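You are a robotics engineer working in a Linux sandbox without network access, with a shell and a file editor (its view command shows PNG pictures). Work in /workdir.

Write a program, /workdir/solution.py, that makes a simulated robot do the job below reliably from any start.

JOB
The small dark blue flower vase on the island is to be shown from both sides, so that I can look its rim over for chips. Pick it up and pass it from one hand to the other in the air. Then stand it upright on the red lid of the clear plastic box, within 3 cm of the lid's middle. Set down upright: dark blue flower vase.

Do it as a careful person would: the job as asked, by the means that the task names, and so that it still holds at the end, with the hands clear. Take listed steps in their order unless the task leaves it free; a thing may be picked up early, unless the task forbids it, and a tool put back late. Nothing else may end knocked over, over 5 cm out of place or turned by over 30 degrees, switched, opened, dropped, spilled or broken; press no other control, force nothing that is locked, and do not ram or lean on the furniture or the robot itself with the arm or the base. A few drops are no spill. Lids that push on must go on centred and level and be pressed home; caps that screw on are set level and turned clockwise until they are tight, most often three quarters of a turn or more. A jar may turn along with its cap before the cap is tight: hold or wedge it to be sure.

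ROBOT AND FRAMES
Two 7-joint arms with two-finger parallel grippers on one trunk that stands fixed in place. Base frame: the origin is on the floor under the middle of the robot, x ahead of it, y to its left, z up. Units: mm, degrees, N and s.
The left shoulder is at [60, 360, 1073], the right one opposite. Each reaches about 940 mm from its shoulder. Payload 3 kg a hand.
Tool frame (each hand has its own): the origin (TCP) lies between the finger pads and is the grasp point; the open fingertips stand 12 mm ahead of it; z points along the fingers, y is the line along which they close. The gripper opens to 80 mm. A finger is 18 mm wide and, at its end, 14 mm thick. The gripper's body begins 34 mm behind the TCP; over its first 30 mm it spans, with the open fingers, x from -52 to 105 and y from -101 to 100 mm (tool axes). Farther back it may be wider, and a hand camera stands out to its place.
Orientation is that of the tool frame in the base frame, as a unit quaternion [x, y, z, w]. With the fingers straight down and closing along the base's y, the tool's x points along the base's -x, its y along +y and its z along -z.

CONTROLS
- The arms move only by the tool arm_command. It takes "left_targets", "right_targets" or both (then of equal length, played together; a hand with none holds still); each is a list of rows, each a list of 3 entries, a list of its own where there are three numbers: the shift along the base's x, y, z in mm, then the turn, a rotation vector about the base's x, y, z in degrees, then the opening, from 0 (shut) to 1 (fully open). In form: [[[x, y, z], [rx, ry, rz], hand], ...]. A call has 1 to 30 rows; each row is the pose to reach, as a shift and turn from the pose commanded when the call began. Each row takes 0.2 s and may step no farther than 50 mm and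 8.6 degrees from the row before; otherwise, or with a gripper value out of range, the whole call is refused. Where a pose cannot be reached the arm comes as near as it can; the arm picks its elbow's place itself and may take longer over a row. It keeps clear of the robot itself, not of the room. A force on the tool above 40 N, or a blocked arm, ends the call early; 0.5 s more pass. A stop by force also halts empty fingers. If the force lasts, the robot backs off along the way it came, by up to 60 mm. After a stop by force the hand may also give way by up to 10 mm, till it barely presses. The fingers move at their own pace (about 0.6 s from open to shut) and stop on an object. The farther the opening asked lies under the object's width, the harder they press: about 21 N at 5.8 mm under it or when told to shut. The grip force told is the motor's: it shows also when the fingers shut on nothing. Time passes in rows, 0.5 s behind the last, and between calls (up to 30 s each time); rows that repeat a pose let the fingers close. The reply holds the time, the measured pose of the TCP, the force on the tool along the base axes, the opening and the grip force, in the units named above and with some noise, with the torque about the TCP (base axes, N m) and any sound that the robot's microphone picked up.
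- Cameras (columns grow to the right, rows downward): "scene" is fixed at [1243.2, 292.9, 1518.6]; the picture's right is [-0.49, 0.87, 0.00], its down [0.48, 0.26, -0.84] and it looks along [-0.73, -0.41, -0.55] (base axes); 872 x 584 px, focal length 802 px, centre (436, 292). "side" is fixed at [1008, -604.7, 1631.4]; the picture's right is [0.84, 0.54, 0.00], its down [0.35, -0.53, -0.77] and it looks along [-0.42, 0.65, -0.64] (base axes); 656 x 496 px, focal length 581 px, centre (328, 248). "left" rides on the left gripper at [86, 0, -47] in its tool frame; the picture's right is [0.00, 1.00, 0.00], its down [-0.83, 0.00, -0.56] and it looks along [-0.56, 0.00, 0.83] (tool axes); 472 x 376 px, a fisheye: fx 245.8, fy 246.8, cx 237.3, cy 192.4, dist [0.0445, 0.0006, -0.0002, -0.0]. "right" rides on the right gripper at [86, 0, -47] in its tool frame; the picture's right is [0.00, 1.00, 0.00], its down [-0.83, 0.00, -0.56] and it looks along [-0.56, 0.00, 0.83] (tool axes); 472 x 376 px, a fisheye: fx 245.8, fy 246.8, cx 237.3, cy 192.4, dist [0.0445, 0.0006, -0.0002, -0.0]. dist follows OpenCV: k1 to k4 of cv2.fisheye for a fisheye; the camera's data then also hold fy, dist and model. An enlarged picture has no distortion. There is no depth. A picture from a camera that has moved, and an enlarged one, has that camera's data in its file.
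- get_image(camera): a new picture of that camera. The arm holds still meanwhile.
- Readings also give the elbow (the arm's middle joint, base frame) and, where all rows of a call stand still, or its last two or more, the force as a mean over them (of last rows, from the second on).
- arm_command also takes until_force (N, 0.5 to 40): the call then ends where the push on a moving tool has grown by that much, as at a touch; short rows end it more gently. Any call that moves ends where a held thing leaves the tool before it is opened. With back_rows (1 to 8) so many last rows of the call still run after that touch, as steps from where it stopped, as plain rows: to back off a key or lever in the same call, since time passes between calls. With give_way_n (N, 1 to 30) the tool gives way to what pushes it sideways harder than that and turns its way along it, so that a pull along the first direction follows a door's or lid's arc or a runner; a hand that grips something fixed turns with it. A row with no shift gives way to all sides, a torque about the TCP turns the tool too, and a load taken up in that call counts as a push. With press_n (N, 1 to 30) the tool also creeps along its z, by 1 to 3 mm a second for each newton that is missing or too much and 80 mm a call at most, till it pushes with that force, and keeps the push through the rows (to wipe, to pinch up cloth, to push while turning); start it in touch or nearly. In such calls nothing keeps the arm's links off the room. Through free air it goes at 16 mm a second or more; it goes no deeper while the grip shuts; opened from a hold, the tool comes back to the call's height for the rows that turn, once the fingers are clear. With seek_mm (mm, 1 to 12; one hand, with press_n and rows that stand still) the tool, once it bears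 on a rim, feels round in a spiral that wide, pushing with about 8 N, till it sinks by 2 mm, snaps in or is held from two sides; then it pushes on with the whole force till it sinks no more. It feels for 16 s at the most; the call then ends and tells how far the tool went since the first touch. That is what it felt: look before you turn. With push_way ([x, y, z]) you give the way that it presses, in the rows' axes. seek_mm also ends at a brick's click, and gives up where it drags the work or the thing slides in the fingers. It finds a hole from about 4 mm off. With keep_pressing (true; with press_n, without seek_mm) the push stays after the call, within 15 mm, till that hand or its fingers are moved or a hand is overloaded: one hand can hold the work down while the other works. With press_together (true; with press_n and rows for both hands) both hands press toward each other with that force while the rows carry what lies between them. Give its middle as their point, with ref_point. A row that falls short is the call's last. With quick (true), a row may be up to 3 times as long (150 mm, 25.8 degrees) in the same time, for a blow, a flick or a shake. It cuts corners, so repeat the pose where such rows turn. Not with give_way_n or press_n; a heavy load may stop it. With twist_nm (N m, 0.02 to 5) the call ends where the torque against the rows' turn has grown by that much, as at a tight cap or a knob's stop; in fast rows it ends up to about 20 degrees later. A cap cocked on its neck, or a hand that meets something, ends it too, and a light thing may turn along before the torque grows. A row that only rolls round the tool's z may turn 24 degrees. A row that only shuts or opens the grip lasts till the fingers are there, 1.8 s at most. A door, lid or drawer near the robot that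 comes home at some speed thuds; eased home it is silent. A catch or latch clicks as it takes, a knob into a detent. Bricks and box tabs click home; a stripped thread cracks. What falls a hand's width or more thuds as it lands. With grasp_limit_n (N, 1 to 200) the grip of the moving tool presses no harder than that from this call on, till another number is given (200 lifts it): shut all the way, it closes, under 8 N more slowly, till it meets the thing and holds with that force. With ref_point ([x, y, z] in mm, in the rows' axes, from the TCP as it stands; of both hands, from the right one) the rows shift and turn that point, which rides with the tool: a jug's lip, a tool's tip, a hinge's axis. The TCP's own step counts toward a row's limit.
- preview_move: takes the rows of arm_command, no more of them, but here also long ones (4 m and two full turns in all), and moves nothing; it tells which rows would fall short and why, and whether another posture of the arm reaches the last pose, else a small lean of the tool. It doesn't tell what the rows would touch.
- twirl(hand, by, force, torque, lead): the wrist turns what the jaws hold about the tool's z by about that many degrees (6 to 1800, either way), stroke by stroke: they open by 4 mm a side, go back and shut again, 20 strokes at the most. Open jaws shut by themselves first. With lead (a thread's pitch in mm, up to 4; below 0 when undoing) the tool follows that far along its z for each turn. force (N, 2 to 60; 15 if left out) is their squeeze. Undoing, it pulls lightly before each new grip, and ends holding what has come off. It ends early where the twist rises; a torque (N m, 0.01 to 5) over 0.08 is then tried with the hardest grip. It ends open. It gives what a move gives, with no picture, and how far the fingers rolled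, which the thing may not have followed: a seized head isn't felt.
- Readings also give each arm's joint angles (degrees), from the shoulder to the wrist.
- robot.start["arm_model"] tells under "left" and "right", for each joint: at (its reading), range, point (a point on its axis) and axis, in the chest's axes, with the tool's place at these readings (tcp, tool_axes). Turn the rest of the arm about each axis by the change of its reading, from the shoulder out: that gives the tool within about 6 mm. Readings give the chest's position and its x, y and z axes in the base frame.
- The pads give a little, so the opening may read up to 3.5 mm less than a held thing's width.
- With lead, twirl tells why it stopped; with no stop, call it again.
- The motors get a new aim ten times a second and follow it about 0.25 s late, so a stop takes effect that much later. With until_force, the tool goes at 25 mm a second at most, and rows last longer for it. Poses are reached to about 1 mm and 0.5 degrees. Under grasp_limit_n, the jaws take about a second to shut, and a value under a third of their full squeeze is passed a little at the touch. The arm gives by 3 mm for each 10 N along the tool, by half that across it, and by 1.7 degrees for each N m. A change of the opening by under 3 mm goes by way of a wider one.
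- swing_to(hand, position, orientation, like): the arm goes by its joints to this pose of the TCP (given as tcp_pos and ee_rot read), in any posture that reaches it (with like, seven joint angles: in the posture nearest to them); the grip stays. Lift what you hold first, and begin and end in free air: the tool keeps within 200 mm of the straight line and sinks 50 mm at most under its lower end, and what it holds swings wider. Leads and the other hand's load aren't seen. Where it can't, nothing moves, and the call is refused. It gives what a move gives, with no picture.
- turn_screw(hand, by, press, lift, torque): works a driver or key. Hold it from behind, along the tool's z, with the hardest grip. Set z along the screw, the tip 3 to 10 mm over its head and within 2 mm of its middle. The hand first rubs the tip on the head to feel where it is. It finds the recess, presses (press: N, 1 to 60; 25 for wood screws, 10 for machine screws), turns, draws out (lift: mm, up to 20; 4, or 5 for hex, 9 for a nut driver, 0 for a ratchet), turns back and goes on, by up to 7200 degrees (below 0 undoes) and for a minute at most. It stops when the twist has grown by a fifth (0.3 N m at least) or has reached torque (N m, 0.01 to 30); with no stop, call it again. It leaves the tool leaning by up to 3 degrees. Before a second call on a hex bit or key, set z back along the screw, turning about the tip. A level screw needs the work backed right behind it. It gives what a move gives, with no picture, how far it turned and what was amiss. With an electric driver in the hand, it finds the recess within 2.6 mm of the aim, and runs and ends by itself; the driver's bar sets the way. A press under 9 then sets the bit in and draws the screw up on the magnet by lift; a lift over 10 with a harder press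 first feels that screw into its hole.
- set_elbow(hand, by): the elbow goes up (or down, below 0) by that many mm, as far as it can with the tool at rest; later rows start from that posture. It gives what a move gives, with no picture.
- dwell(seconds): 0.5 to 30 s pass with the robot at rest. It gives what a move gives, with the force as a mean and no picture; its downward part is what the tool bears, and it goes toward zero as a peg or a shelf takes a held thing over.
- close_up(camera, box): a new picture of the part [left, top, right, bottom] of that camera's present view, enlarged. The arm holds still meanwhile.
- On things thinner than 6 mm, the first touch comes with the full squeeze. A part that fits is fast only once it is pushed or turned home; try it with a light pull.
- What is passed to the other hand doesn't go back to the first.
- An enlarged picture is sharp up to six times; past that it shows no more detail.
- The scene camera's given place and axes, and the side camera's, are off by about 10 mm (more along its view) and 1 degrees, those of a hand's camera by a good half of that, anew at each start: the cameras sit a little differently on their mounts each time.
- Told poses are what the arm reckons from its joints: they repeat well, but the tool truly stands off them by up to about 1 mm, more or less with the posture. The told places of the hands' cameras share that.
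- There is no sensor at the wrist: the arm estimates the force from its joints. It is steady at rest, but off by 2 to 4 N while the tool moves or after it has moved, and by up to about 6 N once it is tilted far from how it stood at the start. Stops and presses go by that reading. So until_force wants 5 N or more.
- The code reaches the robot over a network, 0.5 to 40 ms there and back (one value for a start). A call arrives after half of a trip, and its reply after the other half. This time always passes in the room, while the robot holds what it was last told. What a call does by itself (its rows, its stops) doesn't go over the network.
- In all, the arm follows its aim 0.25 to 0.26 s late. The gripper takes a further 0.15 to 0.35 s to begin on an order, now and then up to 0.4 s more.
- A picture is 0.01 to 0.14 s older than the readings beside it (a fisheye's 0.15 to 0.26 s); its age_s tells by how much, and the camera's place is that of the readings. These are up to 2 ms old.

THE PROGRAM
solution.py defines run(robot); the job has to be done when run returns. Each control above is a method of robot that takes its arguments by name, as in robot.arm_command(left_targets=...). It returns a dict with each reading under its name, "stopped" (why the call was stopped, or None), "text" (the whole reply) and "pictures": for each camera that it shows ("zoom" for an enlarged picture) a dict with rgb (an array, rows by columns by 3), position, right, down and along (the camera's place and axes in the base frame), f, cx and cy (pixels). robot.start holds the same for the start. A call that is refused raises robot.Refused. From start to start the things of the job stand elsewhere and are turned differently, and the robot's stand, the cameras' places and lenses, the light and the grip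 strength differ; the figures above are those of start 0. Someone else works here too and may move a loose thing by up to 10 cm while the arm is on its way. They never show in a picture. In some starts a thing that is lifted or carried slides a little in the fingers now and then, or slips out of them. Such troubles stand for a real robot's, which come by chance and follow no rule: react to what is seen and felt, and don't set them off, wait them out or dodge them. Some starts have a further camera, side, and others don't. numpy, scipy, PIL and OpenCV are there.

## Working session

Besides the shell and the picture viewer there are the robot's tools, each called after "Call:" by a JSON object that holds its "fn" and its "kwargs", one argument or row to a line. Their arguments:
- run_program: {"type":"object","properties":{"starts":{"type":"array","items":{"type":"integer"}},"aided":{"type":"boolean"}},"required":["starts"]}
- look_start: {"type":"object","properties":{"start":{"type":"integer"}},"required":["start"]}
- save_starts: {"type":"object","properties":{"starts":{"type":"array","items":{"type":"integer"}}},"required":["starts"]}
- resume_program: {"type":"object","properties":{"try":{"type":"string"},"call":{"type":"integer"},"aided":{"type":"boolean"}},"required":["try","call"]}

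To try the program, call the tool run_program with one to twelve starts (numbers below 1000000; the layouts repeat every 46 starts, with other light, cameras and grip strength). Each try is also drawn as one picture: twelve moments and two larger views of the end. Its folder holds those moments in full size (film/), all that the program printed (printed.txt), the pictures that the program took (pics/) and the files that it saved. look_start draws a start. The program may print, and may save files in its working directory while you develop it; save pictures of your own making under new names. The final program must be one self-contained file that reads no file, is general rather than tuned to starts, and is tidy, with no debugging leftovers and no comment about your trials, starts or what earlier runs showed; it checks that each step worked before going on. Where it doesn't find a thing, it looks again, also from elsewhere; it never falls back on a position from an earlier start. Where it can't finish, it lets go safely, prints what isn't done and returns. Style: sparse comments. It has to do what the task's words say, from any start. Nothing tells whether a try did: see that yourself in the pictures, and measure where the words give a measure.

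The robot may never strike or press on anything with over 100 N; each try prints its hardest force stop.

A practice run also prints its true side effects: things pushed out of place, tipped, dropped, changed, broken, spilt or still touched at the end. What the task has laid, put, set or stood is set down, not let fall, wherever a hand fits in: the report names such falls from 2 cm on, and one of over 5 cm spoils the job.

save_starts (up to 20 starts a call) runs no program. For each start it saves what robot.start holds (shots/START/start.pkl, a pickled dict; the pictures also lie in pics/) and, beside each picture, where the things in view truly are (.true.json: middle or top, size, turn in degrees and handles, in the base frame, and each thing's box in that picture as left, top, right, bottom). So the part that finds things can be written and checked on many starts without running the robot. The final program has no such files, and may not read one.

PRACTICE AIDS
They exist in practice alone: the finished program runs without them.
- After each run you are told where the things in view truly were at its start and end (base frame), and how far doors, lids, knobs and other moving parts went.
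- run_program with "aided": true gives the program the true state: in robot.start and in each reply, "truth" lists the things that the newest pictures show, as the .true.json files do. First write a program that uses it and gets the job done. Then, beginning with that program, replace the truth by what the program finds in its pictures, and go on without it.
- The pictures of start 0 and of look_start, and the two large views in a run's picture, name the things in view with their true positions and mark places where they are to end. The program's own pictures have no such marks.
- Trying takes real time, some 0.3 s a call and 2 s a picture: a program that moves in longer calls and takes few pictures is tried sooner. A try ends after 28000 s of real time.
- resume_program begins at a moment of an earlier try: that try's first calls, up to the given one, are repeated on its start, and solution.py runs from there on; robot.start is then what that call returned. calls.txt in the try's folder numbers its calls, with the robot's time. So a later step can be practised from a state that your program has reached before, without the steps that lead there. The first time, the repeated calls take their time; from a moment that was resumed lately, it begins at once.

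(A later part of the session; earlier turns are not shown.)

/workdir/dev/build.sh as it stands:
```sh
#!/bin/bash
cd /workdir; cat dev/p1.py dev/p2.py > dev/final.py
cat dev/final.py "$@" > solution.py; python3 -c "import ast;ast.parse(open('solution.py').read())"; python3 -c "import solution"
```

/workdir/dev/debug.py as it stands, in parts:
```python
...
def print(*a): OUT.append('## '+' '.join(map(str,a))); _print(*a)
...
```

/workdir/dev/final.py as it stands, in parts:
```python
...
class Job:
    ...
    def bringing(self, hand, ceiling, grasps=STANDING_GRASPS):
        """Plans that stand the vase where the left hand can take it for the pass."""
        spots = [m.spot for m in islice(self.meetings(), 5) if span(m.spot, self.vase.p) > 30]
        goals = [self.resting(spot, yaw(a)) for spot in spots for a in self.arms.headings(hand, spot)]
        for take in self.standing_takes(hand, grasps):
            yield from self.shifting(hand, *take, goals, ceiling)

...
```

View /workdir/runs/034_start70013/film.png

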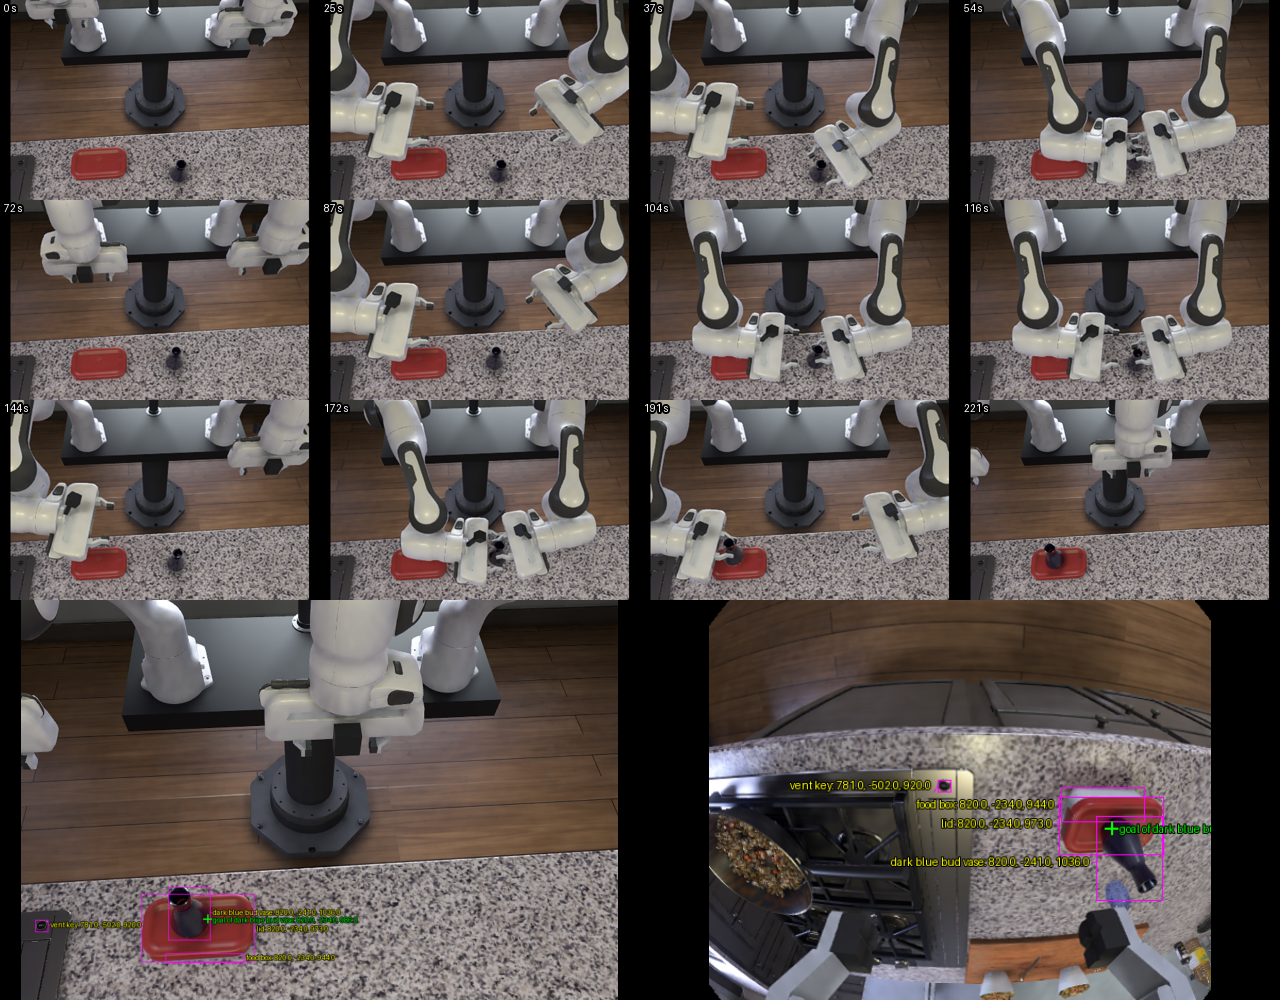

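View /workdir/runs/034_start70001/film.png

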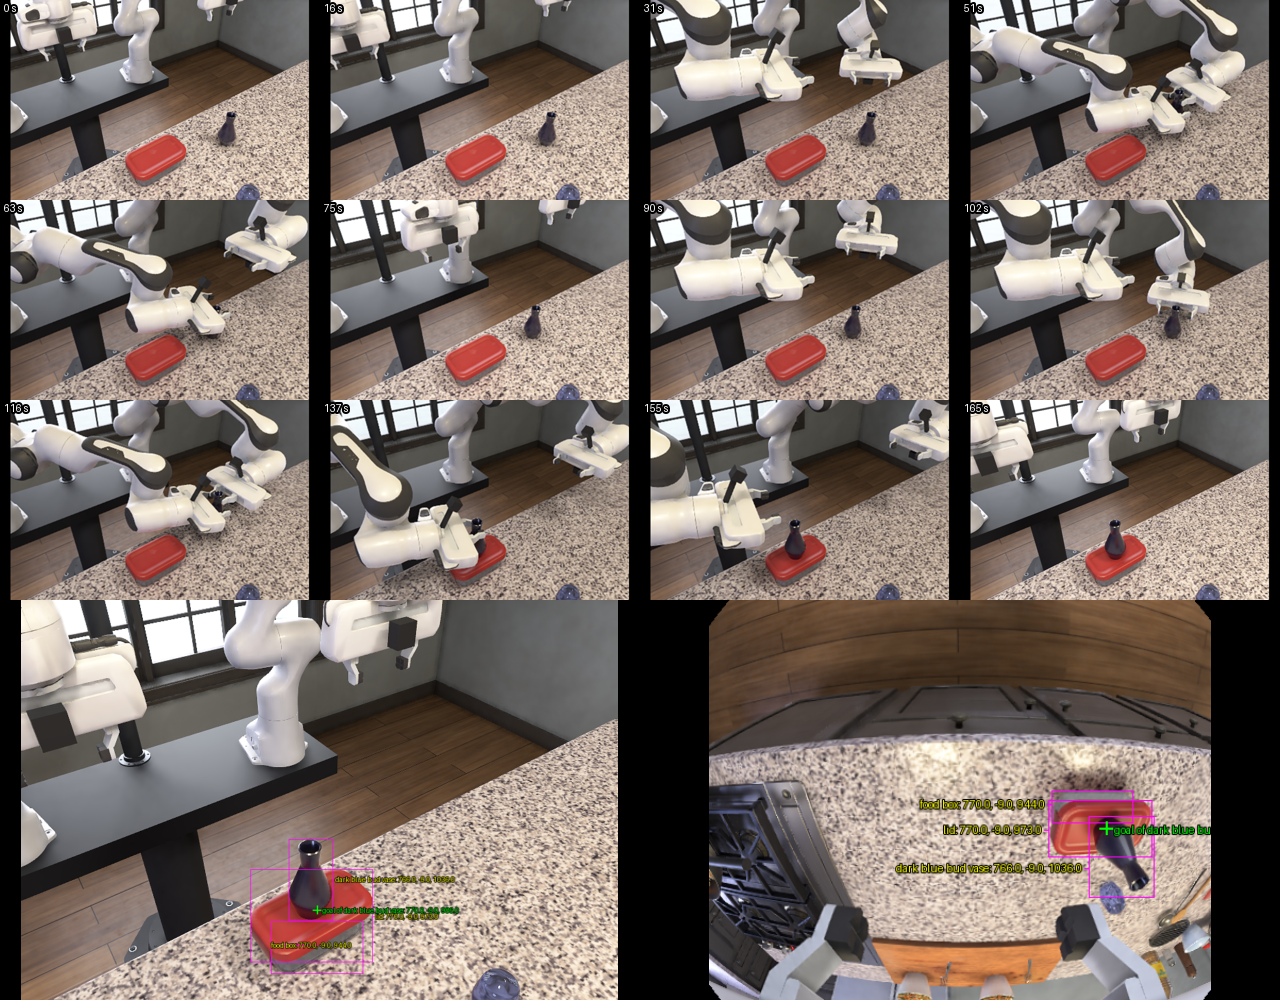

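View /workdir/runs/034_start81219/film.png

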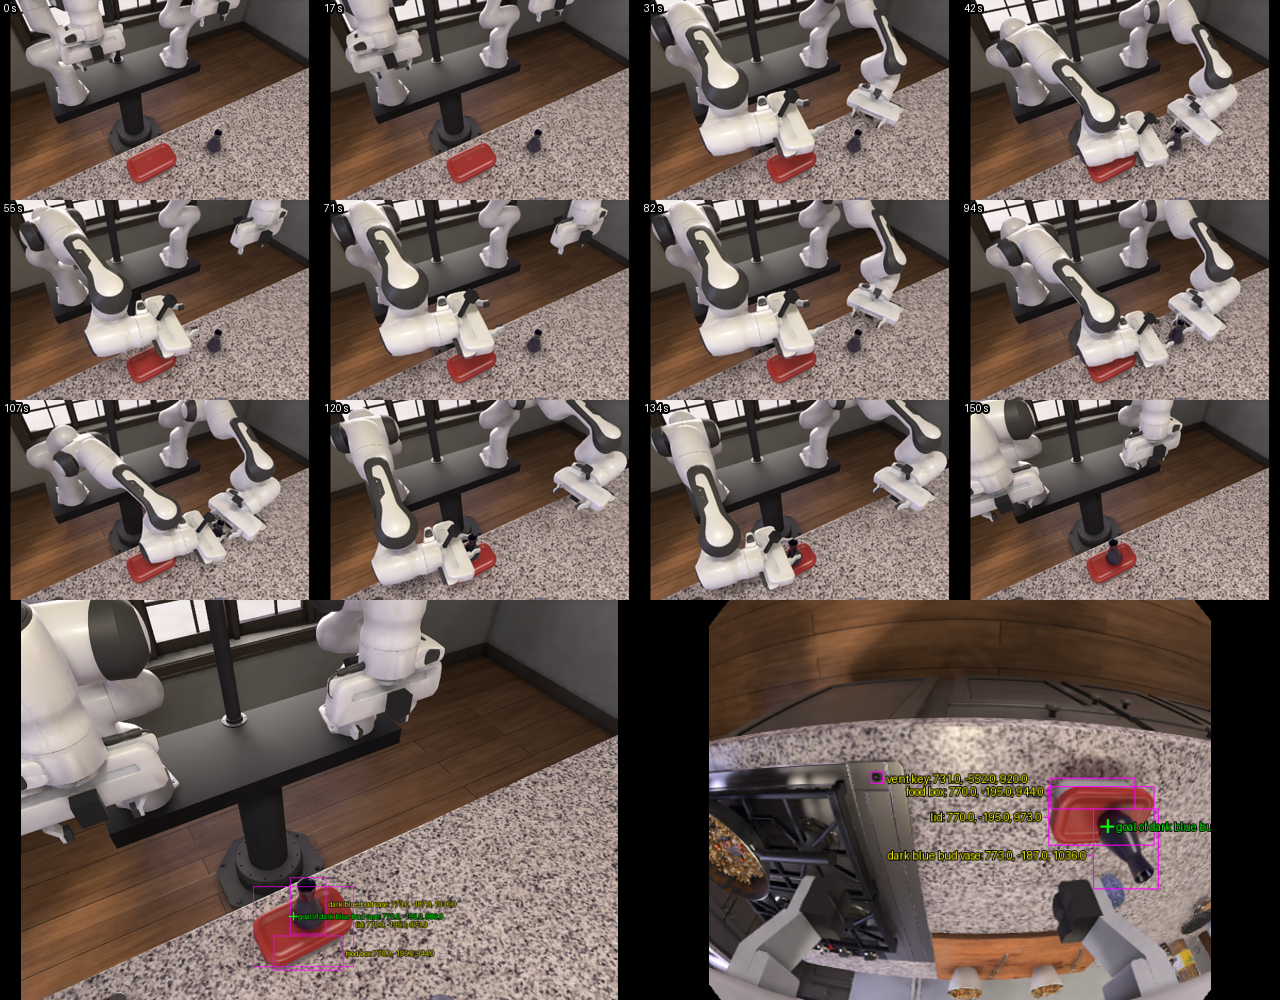

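```bash
cd /workdir && for s in 70013 70001; do echo == $s; grep -v preview runs/034_start$s/calls.txt | awk '{printf "%s:%s:%s ", $1,$2,substr($4,1,3); for(i=5;i<=NF;i++) printf "%s ",$i}'; echo; done
```

```text
== 70013
1:1.1:dwe 2:1.1:get 3:2.1:arm 4:3.1:dwe 5:3.1:get 6:5.0:dwe 7:5.0:get 8:6.0:arm 9:7.0:dwe 10:7.0:get 15:20.3:arm 17:25.0:arm 18:26.0:dwe 19:26.1:get 20:27.4:dwe 21:27.4:get 23:28.9:arm 24:29.9:dwe 25:29.9:get 27:31.4:arm 28:32.4:dwe 29:32.4:get 31:33.7:arm 32:34.7:dwe 33:34.7:get 34:36.9:arm 35:38.6:arm 36:40.3:arm 37:42.4:arm 38:43.4:arm 39:44.4:dwe 40:44.4:get 41:44.5:get 42:48.4:arm 43:50.1:arm 44:51.3:arm 45:52.4:arm 46:53.6:arm 47:55.1:arm 48:56.6:arm 49:58.0:arm 50:59.9:arm 51:62.0:arm 53:66.2:arm 55:70.9:arm 56:71.9:dwe 57:71.9:get 58:72.0:get 63:81.2:arm 65:86.1:arm 66:87.1:dwe 67:87.1:get 68:88.4:dwe 69:88.4:get 71:90.0:arm 72:91.0:dwe 73:91.0:get 75:92.5:arm 76:93.5:dwe 77:93.6:get 79:94.9:arm 80:95.9:dwe 81:95.9:get 82:98.0:arm 83:99.9:arm 84:101.5:arm 85:103.6:arm 86:104.7:arm 87:105.7:dwe 88:105.7:get 89:105.8:get 90:107.7:arm 91:108.7:dwe 92:109.8:arm 93:111.0:arm 94:112.1:arm 95:113.2:arm 96:114.3:arm 97:116.3:arm 98:117.4:arm 99:118.5:arm 100:119.9:arm 101:121.4:arm 102:123.7:arm 103:125.6:arm 105:129.7:arm 107:134.6:arm 108:135.6:dwe 109:135.6:get 110:135.7:get 115:143.5:arm 117:148.3:arm 118:149.3:dwe 119:149.3:get 120:150.6:dwe 121:150.6:get 123:152.2:arm 124:153.2:dwe 125:153.3:get 127:154.8:arm 128:155.8:dwe 129:155.8:get 131:157.1:arm 132:158.1:dwe 133:158.1:get 134:160.2:arm 135:162.1:arm 136:163.7:arm 137:165.9:arm 138:166.8:arm 139:167.8:dwe 140:167.8:get 141:167.9:get 142:171.8:arm 143:173.7:arm 144:175.3:arm 145:176.5:arm 146:177.6:arm 147:179.1:arm 148:180.8:arm 149:182.4:arm 150:183.4:dwe 151:183.4:get 152:183.5:get 154:185.3:arm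 155:186.7:arm 156:188.4:arm 157:189.7:arm 158:191.0:arm 159:192.1:dwe 160:192.1:get 161:192.2:get 162:194.7:arm 163:195.7:dwe 164:196.8:arm 165:197.9:arm 166:199.0:arm 167:201.5:arm 168:202.6:arm 169:203.8:arm 170:205.1:arm 171:206.6:arm 172:208.1:arm 173:210.1:arm 175:214.9:arm 176:220.0:arm 177:221.0:dwe 178:221.1:get 179:221.1:get 
== 70001
1:1.1:dwe 2:1.1:get 3:2.1:arm 4:3.1:dwe 5:3.2:get 6:5.0:dwe 7:5.0:get 8:6.0:arm 9:7.1:dwe 10:7.1:get 15:20.7:arm 17:26.1:arm 18:27.2:dwe 19:27.2:get 20:28.6:dwe 21:28.6:get 23:30.1:arm 24:31.1:dwe 25:31.1:get 27:32.6:arm 28:33.7:dwe 29:33.7:get 31:35.0:arm 32:36.0:dwe 33:36.0:get 34:38.2:arm 35:39.9:arm 36:41.5:arm 37:43.0:arm 38:45.3:arm 39:46.2:arm 40:47.2:dwe 41:47.2:get 42:47.4:get 43:51.2:arm 44:52.9:arm 45:54.1:arm 46:55.2:arm 47:56.3:arm 48:57.6:arm 49:59.2:arm 50:60.9:arm 51:62.8:arm 52:64.9:arm 54:69.8:arm 56:74.0:arm 57:75.0:dwe 58:75.0:get 59:75.2:get 64:84.2:arm 66:89.5:arm 67:90.6:dwe 68:90.6:get 69:91.9:dwe 70:91.9:get 72:93.4:arm 73:94.4:dwe 74:94.4:get 76:96.0:arm 77:97.0:dwe 78:97.0:get 80:98.3:arm 81:99.3:dwe 82:99.3:get 83:101.5:arm 84:103.5:arm 85:105.0:arm 86:106.0:dwe 87:106.0:get 88:106.2:get 89:107.6:arm 90:109.9:arm 91:110.8:arm 92:111.8:dwe 93:111.9:get 94:112.0:get 95:115.6:arm 96:117.5:arm 97:118.7:arm 98:119.8:arm 99:120.9:arm 100:122.4:arm 101:124.0:arm 102:125.5:arm 103:126.5:dwe 104:126.5:get 105:126.7:get 107:128.4:arm 108:129.8:arm 109:131.6:arm 110:133.2:arm 111:134.3:arm 112:135.4:dwe 113:135.4:get 114:135.5:get 115:137.4:arm 116:138.5:dwe 117:139.6:arm 118:140.7:arm 119:141.8:arm 120:143.0:arm 121:144.1:arm 122:146.1:arm 123:147.2:arm 124:148.3:arm 125:149.8:arm 126:151.6:arm 127:153.1:arm 128:155.0:arm 130:159.8:arm 132:163.9:arm 133:164.9:dwe 134:164.9:get 135:165.1:get 
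```

```bash
cd /workdir && cat > dev/replay.py <<'E'
import numpy as np
def show(tag,r):
    t=[t for t in r.get('truth') or [] if 'vase' in t['name']]
    print(tag,'t',r['t'],'L',r['left_tcp_pos'],r['left_grip_width'],r['left_contact_force'],'R',r['right_tcp_pos'],r['right_grip_width'],r['right_contact_force'],r['right_grasp_force'],t and (t[0]['centre'],t[0]['tilt']),r.get('stopped'),[l for l in r['text'].split('\n') if 'sound' in l] if 'text' in r else '')
def run(robot):
    s=robot.start; show('start',s)
    show('shut',r:=robot.arm_command(right_targets=[[[0,0,0],[0,0,0],0]]*3))
    w=r['left_grip_width']
    for x in (w+3.3,w+6.6,w+10,w+15,80):
        show('open %.1f'%x,robot.arm_command(left_targets=[[[0,0,0],[0,0,0],min(x/80,1)]]*3))
E
cp dev/replay.py solution.py; python3 - <<'E'
from PIL import Image
import glob
fs=[sorted(glob.glob(f'/workdir/runs/034_start{s}/pics/04[5-9]_*.png')+glob.glob(f'/workdir/runs/034_start{s}/pics/05[0-2]_*.png')) for s in (70013,70001)]
print(fs)
W=Image.new('RGB',(944,752))
for j,f in enumerate(fs):
    for i,p in enumerate(f[:2]): W.paste(Image.open(p),(472*i,376*j))
W.save('/workdir/dev/pass_views.png')
E
```

```text
[['/workdir/runs/034_start70013/pics/046_left.png', '/workdir/runs/034_start70013/pics/047_right.png'], ['/workdir/runs/034_start70001/pics/047_left.png', '/workdir/runs/034_start70001/pics/048_right.png']]
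```

Call:
{"fn": "resume_program", "kwargs": {
  "try": "034_start70013",
  "call": 42,
  "aided": true
}}

```text
start 70013: the program ran to its end; ended at 57 s after 6 calls; force stops 0; side effects: bud vase is still touched; picture: runs/035_start70013/film.png
truly, at the start (base frame, mm): dark blue bud vase middle [860.0, 16.0, 972.0], turned -90.0 degrees; lid middle [820.0, -234.0, 973.0], turned -90.0 degrees
truly, at the end (base frame, mm): dark blue bud vase middle [818.0, 6.0, 972.0], turned -107.0 degrees; lid middle [820.0, -234.0, 973.0], turned -90.0 degrees; food box middle [820.0, -234.0, 944.0], turned -90.0 degrees; glass paperweight middle [1050.0, -114.0, 954.0], turned -90.0 degrees; island spoon drawer middle [904.0, -190.0, 755.0], slid to 0.0 (shut 0.0, open 360.0); island utensil drawer middle [904.0, 270.0, 755.0], slid to 0.0 (shut 0.0, open 360.0)
truly, parts that move: vent key slides from 0 (shut) to 2 (open) mm: -0 at the start, -0 to -0 on the way, -0 at the end; island utensil drawer slides from 0 (shut) to 360 (open) mm: 0 at the start, 0 to 0 on the way, 0 at the end; island spoon drawer slides from 0 (shut) to 360 (open) mm: 0 at the start, 0 to 0 on the way, 0 at the end
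start t 48.4 L [824.0, 7.6, 1061.9] 26.5 [2.7, -1.0, 3.1] R [823.6, 9.7, 1038.5] 80.0 [0.7, -2.1, 0.2] 0.1 ([823.0, 8.0, 1027.0], 1) None []
shut t 50.1 L [824.3, 7.2, 1061.2] 26.5 [2.7, -1.9, 0.0] R [823.6, 9.3, 1038.9] 39.0 [3.1, 1.7, 2.8] 27.9 ([824.0, 8.0, 1026.0], 1) None []
open 29.8 t 51.3 L [824.0, 7.1, 1062.0] 29.5 [3.2, -2.4, 5.4] R [824.2, 8.4, 1039.1] 0.0 [3.8, 0.9, 3.7] 23.6 ([819.0, 5.0, 972.0], 1) stopped in row 3 (right hand): the held thing left the tool; the commanded pose is now the measured one []
open 33.1 t 52.4 L [823.9, 7.2, 1062.7] 33.5 [2.9, -1.5, 6.1] R [823.9, 8.8, 1039.1] 0.0 [2.5, 1.8, 3.9] 23.7 ([818.0, 6.0, 972.0], 1) None []
open 36.5 t 53.6 L [823.8, 7.2, 1062.8] 36.5 [2.8, -1.6, 6.0] R [823.9, 8.8, 1039.1] 0.0 [2.7, 2.0, 3.8] 23.7 ([818.0, 6.0, 972.0], 1) None []
open 41.5 t 55.1 L [823.8, 7.2, 1062.9] 41.5 [2.8, -1.3, 5.8] R [823.9, 8.8, 1039.1] 0.0 [2.9, 2.0, 3.4] 23.3 ([818.0, 6.0, 972.0], 1) None []
open 80.0 t 56.6 L [824.3, 7.2, 1063.2] 80.0 [2.1, -1.1, 4.3] R [823.9, 8.8, 1039.0] 0.0 [3.3, 2.1, 3.8] 23.7 ([818.0, 6.0, 972.0], 1) None []
```

Call:
{"fn": "resume_program", "kwargs": {
  "try": "034_start70001",
  "call": 43,
  "aided": true
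}}

```text
start 70001: the program ran to its end; ended at 59 s after 6 calls; force stops 0; side effects: none; picture: runs/036_start70001/film.png
truly, at the start (base frame, mm): dark blue bud vase middle [810.0, 241.0, 972.0], turned -90.0 degrees; lid middle [770.0, -9.0, 973.0], turned -90.0 degrees; food box middle [770.0, -9.0, 944.0], turned -90.0 degrees
truly, at the end (base frame, mm): dark blue bud vase middle [760.0, 227.0, 972.0], turned -117.0 degrees; lid middle [770.0, -9.0, 973.0], turned -90.0 degrees; food box middle [770.0, -9.0, 944.0], turned -90.0 degrees; glass paperweight middle [1000.0, 111.0, 954.0], turned -90.0 degrees; island utensil drawer middle [854.0, 220.0, 755.0], slid to 0.0 (shut 0.0, open 360.0)
truly, parts that move: island utensil drawer slides from 0 (shut) to 360 (open) mm: 0 at the start, 0 to 0 on the way, 0 at the end
start t 51.2 L [760.0, 231.9, 1065.6] 25.9 [1.4, 2.4, 0.3] R [759.3, 230.9, 1042.1] 79.9 [2.2, 1.0, -0.9] 0.1 ([760.0, 229.0, 1032.0], 0) None []
shut t 52.9 L [760.2, 231.8, 1065.0] 25.9 [2.2, 1.7, -2.0] R [759.7, 230.9, 1042.7] 40.0 [1.7, 1.4, 2.1] 38.2 ([760.0, 229.0, 1032.0], 0) None []
open 29.2 t 54.1 L [760.1, 231.5, 1067.2] 29.2 [0.8, 2.6, 1.9] R [759.7, 230.5, 1040.0] 0.0 [1.8, 2.3, -0.2] 30.9 ([760.0, 227.0, 972.0], 0) stopped in row 3 (right hand): the held thing left the tool; the commanded pose is now the measured one []
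open 32.5 t 55.2 L [760.2, 231.5, 1067.1] 32.0 [0.5, 2.2, 2.0] R [759.8, 230.5, 1040.1] 0.0 [1.6, 2.6, -0.4] 31.3 ([760.0, 227.0, 972.0], 0) None []
open 35.9 t 56.3 L [760.2, 231.5, 1067.1] 36.0 [0.7, 2.3, 2.2] R [759.8, 230.5, 1040.1] 0.0 [1.7, 2.5, -0.3] 30.1 ([760.0, 227.0, 972.0], 0) None []
open 40.9 t 57.6 L [760.2, 231.5, 1067.1] 41.0 [0.5, 2.4, 2.2] R [759.8, 230.4, 1040.1] 0.0 [1.9, 2.3, -0.3] 30.6 ([760.0, 227.0, 972.0], 0) None []
open 80.0 t 59.2 L [760.2, 231.5, 1067.1] 79.9 [0.8, 2.2, 2.1] R [759.8, 230.5, 1040.1] 0.0 [2.1, 2.6, -0.5] 31.0 ([760.0, 227.0, 972.0], 0) None []
```

```bash
cd /workdir && cat > solution.py <<'E'
def run(robot):
    r=robot.start
    t=[t for t in r.get('truth') or [] if 'vase' in t['name']]
    print(r['t'],r.get('stopped'),r['right_tcp_pos'],r['right_grip_width'],r['right_contact_force'],r['right_grasp_force'],t and (t[0]['centre'],t[0]['tilt']))
    print(r.get('text','')[:400])
E
```

```text
(no output)
```

Call:
{"fn": "resume_program", "kwargs": {
  "try": "034_start70013",
  "call": 162,
  "aided": true
}}

```text
start 70013: the program ran to its end; ended at 194 s after 0 calls; force stops 1, the hardest at 50 N; side effects: bud vase is still touched; picture: runs/037_start70013/film.png
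truly, at the start (base frame, mm): dark blue bud vase middle [860.0, 16.0, 972.0], turned -90.0 degrees; lid middle [820.0, -234.0, 973.0], turned -90.0 degrees
truly, at the end (base frame, mm): dark blue bud vase middle [819.0, -240.0, 1038.0], turned -148.0 degrees; lid middle [820.0, -234.0, 973.0], turned -90.0 degrees; food box middle [820.0, -234.0, 944.0], turned -90.0 degrees; glass paperweight middle [1050.0, -114.0, 954.0], turned -90.0 degrees; vent key middle [781.0, -502.0, 920.0], slid to -0.0 (shut 0.0, open 2.0)
truly, parts that move: vent key slides from 0 (shut) to 2 (open) mm: -0 at the start, -0 to -0 on the way, -0 at the end
193.6 None [819.0, -236.0, 1069.8] 26.0 [1.0, -0.2, -0.8] 30.5 ([819.0, -240.0, 1038.0], 2)
t: 193.6
left_tcp_pos: [808.4, 126.1, 1128.4]
left_ee_rot: [0.565, -0.499, 0.492, 0.436]
left_contact_force: [2.7, -0.6, 4.6]
left_wrist_torque: [0.44, 0.22, -0.09]
left_grip_width: 80.0
left_grasp_force: 0.0
left_joint angles: [11.1, 38.6, -10.5, 75.6, 92.7, 80.5, 67.3]
left_elbow: [319.0, 325.0, 1269.1]
right_tcp_pos: [819.0, -236.0, 1069.8]
right_ee_rot: [0.564, 0.485, 0.511, -0.43]
right_conta
```

Call:
{"fn": "resume_program", "kwargs": {
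  "try": "034_start70013",
  "call": 166,
  "aided": true
}}

```text
start 70013: the program ran to its end; ended at 198 s after 0 calls; force stops 0; side effects: bud vase is still touched; picture: runs/038_start70013/film.png
truly, at the start (base frame, mm): dark blue bud vase middle [860.0, 16.0, 972.0], turned -90.0 degrees; lid middle [820.0, -234.0, 973.0], turned -90.0 degrees
truly, at the end (base frame, mm): dark blue bud vase middle [819.0, -241.0, 1036.0], turned -148.0 degrees; lid middle [820.0, -234.0, 973.0], turned -90.0 degrees; food box middle [820.0, -234.0, 944.0], turned -90.0 degrees; glass paperweight middle [1050.0, -114.0, 954.0], turned -90.0 degrees; vent key middle [781.0, -502.0, 920.0], slid to -0.0 (shut 0.0, open 2.0)
truly, parts that move: vent key slides from 0 (shut) to 2 (open) mm: -0 at the start, -0 to -0 on the way, -0 at the end
197.9 None [819.2, -236.1, 1067.7] 26.0 [-0.3, -1.3, 6.2] 31.0 ([819.0, -241.0, 1036.0], 1)
t: 197.9
left_tcp_pos: [808.3, 126.1, 1128.5]
left_ee_rot: [0.565, -0.498, 0.492, 0.436]
left_contact_force: [2.9, -1.9, 4.3]
left_mean force: [2.82, -1.93, 4.34]
left_wrist_torque: [0.47, 0.26, -0.09]
left_grip_width: 80.0
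left_grasp_force: 0.1
left_joint angles: [11.1, 38.6, -10.5, 75.6, 92.7, 80.5, 67.3]
left_elbow: [318.9, 324.9, 1269.3]
right_tcp_pos: [819.2, -236.1, 1067.7]
right_ee_rot: [0.
```

Call:
{"fn": "resume_program", "kwargs": {
  "try": "034_start70013",
  "call": 167,
  "aided": true
}}

```text
start 70013: the program ran to its end; ended at 200 s after 0 calls; force stops 0; side effects: none; picture: runs/039_start70013/film.png
truly, at the start (base frame, mm): dark blue bud vase middle [860.0, 16.0, 972.0], turned -90.0 degrees; lid middle [820.0, -234.0, 973.0], turned -90.0 degrees
truly, at the end (base frame, mm): dark blue bud vase middle [819.0, -242.0, 1036.0], turned -148.0 degrees; lid middle [820.0, -234.0, 973.0], turned -90.0 degrees; food box middle [820.0, -234.0, 944.0], turned -90.0 degrees; glass paperweight middle [1050.0, -114.0, 954.0], turned -90.0 degrees; vent key middle [781.0, -502.0, 920.0], slid to -0.0 (shut 0.0, open 2.0)
truly, parts that move: vent key slides from 0 (shut) to 2 (open) mm: -0 at the start, -0 to -0 on the way, -0 at the end
199.9 None [819.2, -236.0, 1067.6] 29.0 [-0.5, 0.8, 1.4] 0.0 ([819.0, -242.0, 1036.0], 0)
t: 199.9
left_tcp_pos: [808.4, 126.1, 1128.4]
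left_ee_rot: [0.565, -0.498, 0.492, 0.436]
left_contact_force: [3.5, -1.3, 3.8]
left_mean force: [3.5, -1.6, 3.75]
left_wrist_torque: [0.38, 0.28, -0.2]
left_grip_width: 80.0
left_grasp_force: 0.1
left_joint angles: [11.1, 38.6, -10.5, 75.6, 92.7, 80.5, 67.3]
left_elbow: [318.9, 324.9, 1269.3]
right_tcp_pos: [819.2, -236.0, 1067.6]
right_ee_rot: [0.562
```

```bash
cd /workdir && md5sum dev/final.py runs/034_start70013/solution.py && cp dev/final.py dev/final_evaluated.py && cat > solution.py <<'E'
def run(robot):
    r=robot.start
    t=[t for t in r.get('truth') or [] if 'vase' in t['name']]
    print(r['t'],r.get('stopped'),t and (t[0]['centre'],t[0]['tilt']))
    for h in ('left','right'):
        print(h,r[h+'_tcp_pos'],r[h+'_grip_width'],r[h+'_contact_force'],r[h+'_grasp_force'])
E
```

```text
e8bf3498d957102a2c9a95f6e9789296  dev/final.py
e8bf3498d957102a2c9a95f6e9789296  runs/034_start70013/solution.py
```

Call:
{"fn": "resume_program", "kwargs": {
  "try": "034_start70013",
  "call": 142,
  "aided": true
}}

```text
start 70013: the program ran to its end; ended at 171 s after 0 calls; force stops 1, the hardest at 50 N; side effects: bud vase is still touched; bud vase went back to the first hand; picture: runs/040_start70013/film.png
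truly, at the start (base frame, mm): dark blue bud vase middle [860.0, 16.0, 972.0], turned -90.0 degrees; lid middle [820.0, -234.0, 973.0], turned -90.0 degrees
truly, at the end (base frame, mm): dark blue bud vase middle [824.0, 7.0, 1014.0], turned -143.0 degrees; lid middle [820.0, -234.0, 973.0], turned -90.0 degrees; food box middle [820.0, -234.0, 944.0], turned -90.0 degrees; glass paperweight middle [1050.0, -114.0, 954.0], turned -90.0 degrees
truly, parts that move: vent key slides from 0 (shut) to 2 (open) mm: -0 at the start, -0 to -0 on the way, -0 at the end
170.8 None ([824.0, 7.0, 1014.0], 0)
left [824.0, 8.3, 1061.5] 28.8 [1.7, -1.2, 2.0] 30.9
right [823.2, 10.5, 1037.9] 79.5 [2.4, 2.2, 1.1] 0.1
```

Call:
{"fn": "resume_program", "kwargs": {
  "try": "034_start70013",
  "call": 143,
  "aided": true
}}

```text
start 70013: the program ran to its end; ended at 173 s after 0 calls; force stops 0; side effects: bud vase is still touched; bud vase went back to the first hand; picture: runs/041_start70013/film.png
truly, at the start (base frame, mm): dark blue bud vase middle [860.0, 16.0, 972.0], turned -90.0 degrees; lid middle [820.0, -234.0, 973.0], turned -90.0 degrees
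truly, at the end (base frame, mm): dark blue bud vase middle [823.0, 7.0, 1014.0], turned -143.0 degrees; lid middle [820.0, -234.0, 973.0], turned -90.0 degrees; food box middle [820.0, -234.0, 944.0], turned -90.0 degrees; glass paperweight middle [1050.0, -114.0, 954.0], turned -90.0 degrees
172.7 None ([823.0, 7.0, 1014.0], 1)
left [823.6, 8.0, 1061.0] 28.8 [2.8, -3.1, 0.5] 31.4
right [823.4, 11.1, 1038.4] 30.5 [1.5, -0.4, 4.3] 31.0
```

Call:
{"fn": "resume_program", "kwargs": {
  "try": "034_start70013",
  "call": 144,
  "aided": true
}}

```text
start 70013: the program ran to its end; ended at 174 s after 0 calls; force stops 0; side effects: bud vase is still touched; bud vase went back to the first hand; picture: runs/042_start70013/film.png
truly, at the start (base frame, mm): dark blue bud vase middle [860.0, 16.0, 972.0], turned -90.0 degrees; lid middle [820.0, -234.0, 973.0], turned -90.0 degrees
truly, at the end (base frame, mm): dark blue bud vase middle [824.0, 7.0, 1006.0], turned -147.0 degrees; lid middle [820.0, -234.0, 973.0], turned -90.0 degrees; food box middle [820.0, -234.0, 944.0], turned -90.0 degrees; glass paperweight middle [1050.0, -114.0, 954.0], turned -90.0 degrees
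174.4 None ([824.0, 7.0, 1006.0], 0)
left [823.5, 7.8, 1061.9] 30.2 [1.6, -1.4, 4.8] 1.2
right [824.1, 11.0, 1037.0] 26.2 [3.5, 1.9, 1.2] 31.0
```

```bash
cd /workdir && cp solution.py dev/stub.py && dev/build.sh && md5sum solution.py
```

```text
e8bf3498d957102a2c9a95f6e9789296  solution.py
```

```bash
cd /workdir && cp dev/stub.py solution.py
```

```text
(no output)
```

Call:
{"fn": "resume_program", "kwargs": {
  "try": "034_start70013",
  "call": 51,
  "aided": true
}}

```text
start 70013: the program ran to its end; ended at 62 s after 0 calls; force stops 1, the hardest at 50 N; side effects: none; picture: runs/043_start70013/film.png
truly, at the start (base frame, mm): dark blue bud vase middle [860.0, 16.0, 972.0], turned -90.0 degrees; lid middle [820.0, -234.0, 973.0], turned -90.0 degrees
truly, at the end (base frame, mm): dark blue bud vase middle [819.0, 6.0, 972.0], turned -109.0 degrees; lid middle [820.0, -234.0, 973.0], turned -90.0 degrees; food box middle [820.0, -234.0, 944.0], turned -90.0 degrees; glass paperweight middle [1050.0, -114.0, 954.0], turned -90.0 degrees
62.0 None ([819.0, 6.0, 972.0], 0)
left [808.5, 68.4, 1170.7] 80.0 [4.3, -1.2, 3.6] 0.0
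right [825.0, -70.5, 1167.9] 79.5 [1.5, 1.3, -0.8] 0.1
```

Call:
{"fn": "resume_program", "kwargs": {
  "try": "034_start70013",
  "call": 89,
  "aided": true
}}

```text
start 70013: the program ran to its end; ended at 107 s after 0 calls; force stops 0; side effects: none; picture: runs/044_start70013/film.png
truly, at the start (base frame, mm): dark blue bud vase middle [860.0, 16.0, 972.0], turned -90.0 degrees; lid middle [820.0, -234.0, 973.0], turned -90.0 degrees
truly, at the end (base frame, mm): dark blue bud vase middle [828.0, 10.0, 972.0], turned -135.0 degrees; lid middle [820.0, -234.0, 973.0], turned -90.0 degrees; food box middle [820.0, -234.0, 944.0], turned -90.0 degrees; glass paperweight middle [1050.0, -114.0, 954.0], turned -90.0 degrees
truly, parts that move: vent key slides from 0 (shut) to 2 (open) mm: -0 at the start, -0 to -0 on the way, -0 at the end
106.8 None ([828.0, 10.0, 972.0], 0)
left [824.5, 8.1, 1061.7] 0.0 [2.9, -0.8, 3.6] 25.2
right [815.6, -60.9, 1064.0] 79.5 [3.7, 0.4, 0.4] 0.0
```

Call:
{"fn": "resume_program", "kwargs": {
  "try": "034_start70013",
  "call": 96,
  "aided": true
}}

```text
start 70013: the program ran to its end; ended at 115 s after 0 calls; force stops 0; side effects: none; picture: runs/045_start70013/film.png
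truly, at the start (base frame, mm): dark blue bud vase middle [860.0, 16.0, 972.0], turned -90.0 degrees; lid middle [820.0, -234.0, 973.0], turned -90.0 degrees
truly, at the end (base frame, mm): dark blue bud vase middle [828.0, 10.0, 972.0], turned -135.0 degrees; lid middle [820.0, -234.0, 973.0], turned -90.0 degrees; food box middle [820.0, -234.0, 944.0], turned -90.0 degrees; glass paperweight middle [1050.0, -114.0, 954.0], turned -90.0 degrees
115.1 None ([828.0, 10.0, 972.0], 0)
left [824.2, 8.2, 1055.8] 0.0 [3.5, -0.1, 3.3] 24.6
right [815.8, -60.9, 1063.9] 79.5 [3.2, 0.5, 2.2] 0.0
```

Call:
{"fn": "resume_program", "kwargs": {
  "try": "034_start70013",
  "call": 103,
  "aided": true
}}

```text
start 70013: the program ran to its end; ended at 126 s after 0 calls; force stops 0; side effects: none; picture: runs/046_start70013/film.png
truly, at the start (base frame, mm): dark blue bud vase middle [860.0, 16.0, 972.0], turned -90.0 degrees; lid middle [820.0, -234.0, 973.0], turned -90.0 degrees
truly, at the end (base frame, mm): dark blue bud vase middle [828.0, 10.0, 972.0], turned -135.0 degrees; lid middle [820.0, -234.0, 973.0], turned -90.0 degrees; food box middle [820.0, -234.0, 944.0], turned -90.0 degrees; glass paperweight middle [1050.0, -114.0, 954.0], turned -90.0 degrees; vent key middle [781.0, -502.0, 920.0], slid to -0.0 (shut 0.0, open 2.0)
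truly, parts that move: vent key slides from 0 (shut) to 2 (open) mm: -0 at the start, -0 to -0 on the way, -0 at the end
125.8 None ([828.0, 10.0, 972.0], 0)
left [816.2, 77.2, 1197.7] 80.0 [3.2, -0.9, 2.5] 0.0
right [807.5, -130.7, 1167.6] 79.5 [1.1, 0.8, 2.3] 0.1
```

Call:
{"fn": "resume_program", "kwargs": {
  "try": "034_start70001",
  "call": 91,
  "aided": true
}}

```text
start 70001: the program ran to its end; ended at 111 s after 0 calls; force stops 0; side effects: bud vase is still touched; picture: runs/047_start70001/film.png
truly, at the start (base frame, mm): dark blue bud vase middle [810.0, 241.0, 972.0], turned -90.0 degrees; lid middle [770.0, -9.0, 973.0], turned -90.0 degrees; food box middle [770.0, -9.0, 944.0], turned -90.0 degrees
truly, at the end (base frame, mm): dark blue bud vase middle [760.0, 228.0, 1027.0], turned -161.0 degrees; lid middle [770.0, -9.0, 973.0], turned -90.0 degrees; food box middle [770.0, -9.0, 944.0], turned -90.0 degrees; glass paperweight middle [1000.0, 111.0, 954.0], turned -90.0 degrees; island utensil drawer middle [854.0, 220.0, 755.0], slid to 0.0 (shut 0.0, open 360.0)
truly, parts that move: island utensil drawer slides from 0 (shut) to 360 (open) mm: 0 at the start, 0 to 0 on the way, 0 at the end
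110.8 None ([760.0, 228.0, 1027.0], 0)
left [760.0, 232.0, 1071.5] 28.1 [0.7, 1.4, 0.1] 43.2
right [743.3, 164.6, 1067.2] 79.9 [3.6, 1.0, -0.8] 0.1
```

Call:
{"fn": "resume_program", "kwargs": {
  "try": "034_start81219",
  "call": 76,
  "aided": true
}}

```text
start 81219: the program ran to its end; ended at 94 s after 0 calls; force stops 0; side effects: bud vase is still touched; picture: runs/048_start81219/film.png
truly, at the start (base frame, mm): dark blue bud vase middle [810.0, 55.0, 972.0], turned -90.0 degrees; lid middle [770.0, -195.0, 973.0], turned -90.0 degrees; food box middle [770.0, -195.0, 944.0], turned -90.0 degrees
truly, at the end (base frame, mm): dark blue bud vase middle [808.0, 53.0, 1028.0], turned -129.0 degrees; lid middle [770.0, -195.0, 973.0], turned -90.0 degrees; food box middle [770.0, -195.0, 944.0], turned -90.0 degrees; glass paperweight middle [1000.0, -75.0, 954.0], turned -90.0 degrees; island utensil drawer middle [854.0, 220.0, 755.0], slid to 0.0 (shut 0.0, open 360.0); island spoon drawer middle [853.0, -240.0, 755.0], slid to 0.0 (shut 0.0, open 360.0)
truly, parts that move: island utensil drawer slides from 0 (shut) to 360 (open) mm: 0 at the start, 0 to 0 on the way, 0 at the end; island spoon drawer slides from 0 (shut) to 360 (open) mm: 0 at the start, 0 to 0 on the way, 0 at the end
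94.0 None ([808.0, 53.0, 1028.0], 0)
left [808.3, 56.1, 1065.6] 26.6 [-2.8, -1.2, -1.4] 44.4
right [799.3, -13.6, 1067.5] 79.9 [-0.4, 1.1, -0.3] 0.1
```

```bash
cd /workdir && dev/build.sh && md5sum solution.py; grep -v preview runs/034_start81219/calls.txt | awk '{printf "%s:%s:%s ", $1,$2,substr($4,1,3)}'
```

```text
e8bf3498d957102a2c9a95f6e9789296  solution.py
1:1.1:dwe 2:1.1:get 3:2.1:arm 4:3.2:dwe 5:3.2:get 6:5.0:dwe 7:5.1:get 8:6.1:arm 9:7.2:dwe 10:7.2:get 15:21.6:arm 17:26.4:arm 18:27.4:dwe 19:27.4:get 21:28.8:arm 22:29.8:dwe 23:29.9:get 25:31.4:arm 26:32.5:dwe 27:32.5:get 29:33.8:arm 30:34.9:dwe 31:34.9:get 32:37.1:arm 33:38.8:arm 34:40.4:arm 35:42.5:arm 36:43.5:dwe 37:43.6:get 38:43.7:get 39:45.0:arm 40:47.0:arm 41:48.9:arm 42:50.9:arm 44:55.0:arm 46:59.8:arm 47:60.9:dwe 48:60.9:get 49:61.1:get 54:70.6:arm 56:75.4:arm 57:76.4:dwe 58:76.4:get 60:78.1:arm 61:79.2:dwe 62:79.2:get 64:80.7:arm 65:81.8:dwe 66:81.8:get 68:83.1:arm 69:84.2:dwe 70:84.2:get 71:86.4:arm 72:88.4:arm 73:89.9:arm 74:92.1:arm 75:93.0:arm 76:94.0:dwe 77:94.1:get 78:94.2:get 79:98.1:arm 80:100.3:arm 81:101.5:arm 82:102.6:arm 83:103.8:arm 84:105.3:arm 85:107.0:arm 86:108.6:arm 87:109.6:dwe 88:109.7:get 89:109.8:get 91:111.5:arm 92:112.9:arm 93:114.4:arm 94:116.3:arm 95:117.3:dwe 96:117.3:get 97:117.5:get 98:119.7:arm 99:120.7:dwe 100:120.8:get 101:120.9:get 102:123.0:arm 103:124.0:dwe 104:125.2:arm 105:126.3:arm 106:127.5:arm 107:128.6:arm 108:129.8:arm 109:131.7:arm 110:132.9:arm 111:134.0:arm 112:135.6:arm 113:137.1:arm 114:138.7:arm 115:140.6:arm 117:144.8:arm 119:149.0:arm 120:150.0:dwe 121:150.0:get 122:150.2:get 
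```

```bash
cd /workdir && cp dev/stub.py solution.py
```

```text
(no output)
```

Call:
{"fn": "resume_program", "kwargs": {
  "try": "034_start70013",
  "call": 44,
  "aided": true
}}

```text
start 70013: the program ran to its end; ended at 51 s after 0 calls; force stops 0; side effects: bud vase is still touched; picture: runs/049_start70013/film.png
truly, at the start (base frame, mm): dark blue bud vase middle [860.0, 16.0, 972.0], turned -90.0 degrees; lid middle [820.0, -234.0, 973.0], turned -90.0 degrees
truly, at the end (base frame, mm): dark blue bud vase middle [819.0, 5.0, 972.0], turned -108.0 degrees; lid middle [820.0, -234.0, 973.0], turned -90.0 degrees; food box middle [820.0, -234.0, 944.0], turned -90.0 degrees; glass paperweight middle [1050.0, -114.0, 954.0], turned -90.0 degrees; island spoon drawer middle [904.0, -190.0, 755.0], slid to 0.0 (shut 0.0, open 360.0); island utensil drawer middle [904.0, 270.0, 755.0], slid to 0.0 (shut 0.0, open 360.0)
truly, parts that move: vent key slides from 0 (shut) to 2 (open) mm: -0 at the start, -0 to -0 on the way, -0 at the end; island utensil drawer slides from 0 (shut) to 360 (open) mm: 0 at the start, 0 to 0 on the way, 0 at the end; island spoon drawer slides from 0 (shut) to 360 (open) mm: 0 at the start, 0 to 0 on the way, 0 at the end
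51.3 stopped in row 3 (right hand): the held thing left the tool; the commanded pose is now the measured one ([819.0, 5.0, 972.0], 1)
left [824.2, 7.3, 1062.1] 29.5 [3.2, -2.4, 5.4] 0.1
right [824.3, 8.5, 1039.1] 0.0 [3.8, 0.9, 3.7] 23.7
```

Call:
{"fn": "resume_program", "kwargs": {
  "try": "034_start70013",
  "call": 48,
  "aided": true
}}

```text
start 70013: the program ran to its end; ended at 57 s after 0 calls; force stops 0; side effects: bud vase is still touched; picture: runs/050_start70013/film.png
truly, at the start (base frame, mm): dark blue bud vase middle [860.0, 16.0, 972.0], turned -90.0 degrees; lid middle [820.0, -234.0, 973.0], turned -90.0 degrees
truly, at the end (base frame, mm): dark blue bud vase middle [818.0, 6.0, 972.0], turned -107.0 degrees; lid middle [820.0, -234.0, 973.0], turned -90.0 degrees; food box middle [820.0, -234.0, 944.0], turned -90.0 degrees; glass paperweight middle [1050.0, -114.0, 954.0], turned -90.0 degrees
56.6 None ([818.0, 6.0, 972.0], 1)
left [824.3, 7.3, 1063.3] 80.0 [2.1, -1.1, 4.3] 0.1
right [824.0, 8.9, 1039.0] 0.0 [3.3, 2.1, 3.8] 23.7
```

Call:
{"fn": "resume_program", "kwargs": {
  "try": "034_start70013",
  "call": 49,
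  "aided": true
}}

```text
start 70013: the program ran to its end; ended at 58 s after 0 calls; force stops 1, the hardest at 50 N; side effects: none; picture: runs/051_start70013/film.png
truly, at the start (base frame, mm): dark blue bud vase middle [860.0, 16.0, 972.0], turned -90.0 degrees; lid middle [820.0, -234.0, 973.0], turned -90.0 degrees
truly, at the end (base frame, mm): dark blue bud vase middle [826.0, 11.0, 974.0], turned -107.0 degrees; lid middle [820.0, -234.0, 973.0], turned -90.0 degrees; food box middle [820.0, -234.0, 944.0], turned -90.0 degrees; glass paperweight middle [1050.0, -114.0, 954.0], turned -90.0 degrees
58.0 stopped in row 1 (right hand): the force on the tool passed its limit at 50 N (the readings are from after the stop) (hand on the other arm); the commanded pose is now the measured one ([826.0, 11.0, 974.0], 9)
left [809.9, -3.2, 1065.1] 80.0 [-7.0, -1.1, 3.5] 0.5
right [836.9, -3.7, 1042.4] 77.8 [12.5, 1.2, 0.8] 0.0
```

Call:
{"fn": "resume_program", "kwargs": {
  "try": "034_start70013",
  "call": 50,
  "aided": true
}}

```text
start 70013: the program ran to its end; ended at 60 s after 0 calls; force stops 1, the hardest at 50 N; side effects: none; picture: runs/052_start70013/film.png
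truly, at the start (base frame, mm): dark blue bud vase middle [860.0, 16.0, 972.0], turned -90.0 degrees; lid middle [820.0, -234.0, 973.0], turned -90.0 degrees
truly, at the end (base frame, mm): dark blue bud vase middle [819.0, 6.0, 972.0], turned -109.0 degrees; lid middle [820.0, -234.0, 973.0], turned -90.0 degrees; food box middle [820.0, -234.0, 944.0], turned -90.0 degrees; glass paperweight middle [1050.0, -114.0, 954.0], turned -90.0 degrees
59.9 None ([819.0, 6.0, 972.0], 0)
left [808.1, 68.4, 1170.4] 80.0 [2.7, -0.1, 4.1] 0.0
right [833.9, -1.2, 1042.6] 58.5 [2.3, 1.7, 1.4] 0.1
```

```bash
cd /workdir && cat > dev/rfirst.py <<'E'

# ---- development only: let the right hand fetch the vase before the pass
_plan0=Job.plan; _pick0=Job.pick; FETCHED=[False]
def plan(self):
    if FETCHED[0]: return _plan0(self)
    p=next(chain(self.bringing('right',50),self.bringing('right',135)),None)
    print('right first:',p is not None)
    return p or _plan0(self)
def pick(self):
    p=_pick0(self); FETCHED[0]=True; return p
Job.plan=plan; Job.pick=pick
E
dev/build.sh dev/debug.py dev/rfirst.py
```

```text
(no output)
```

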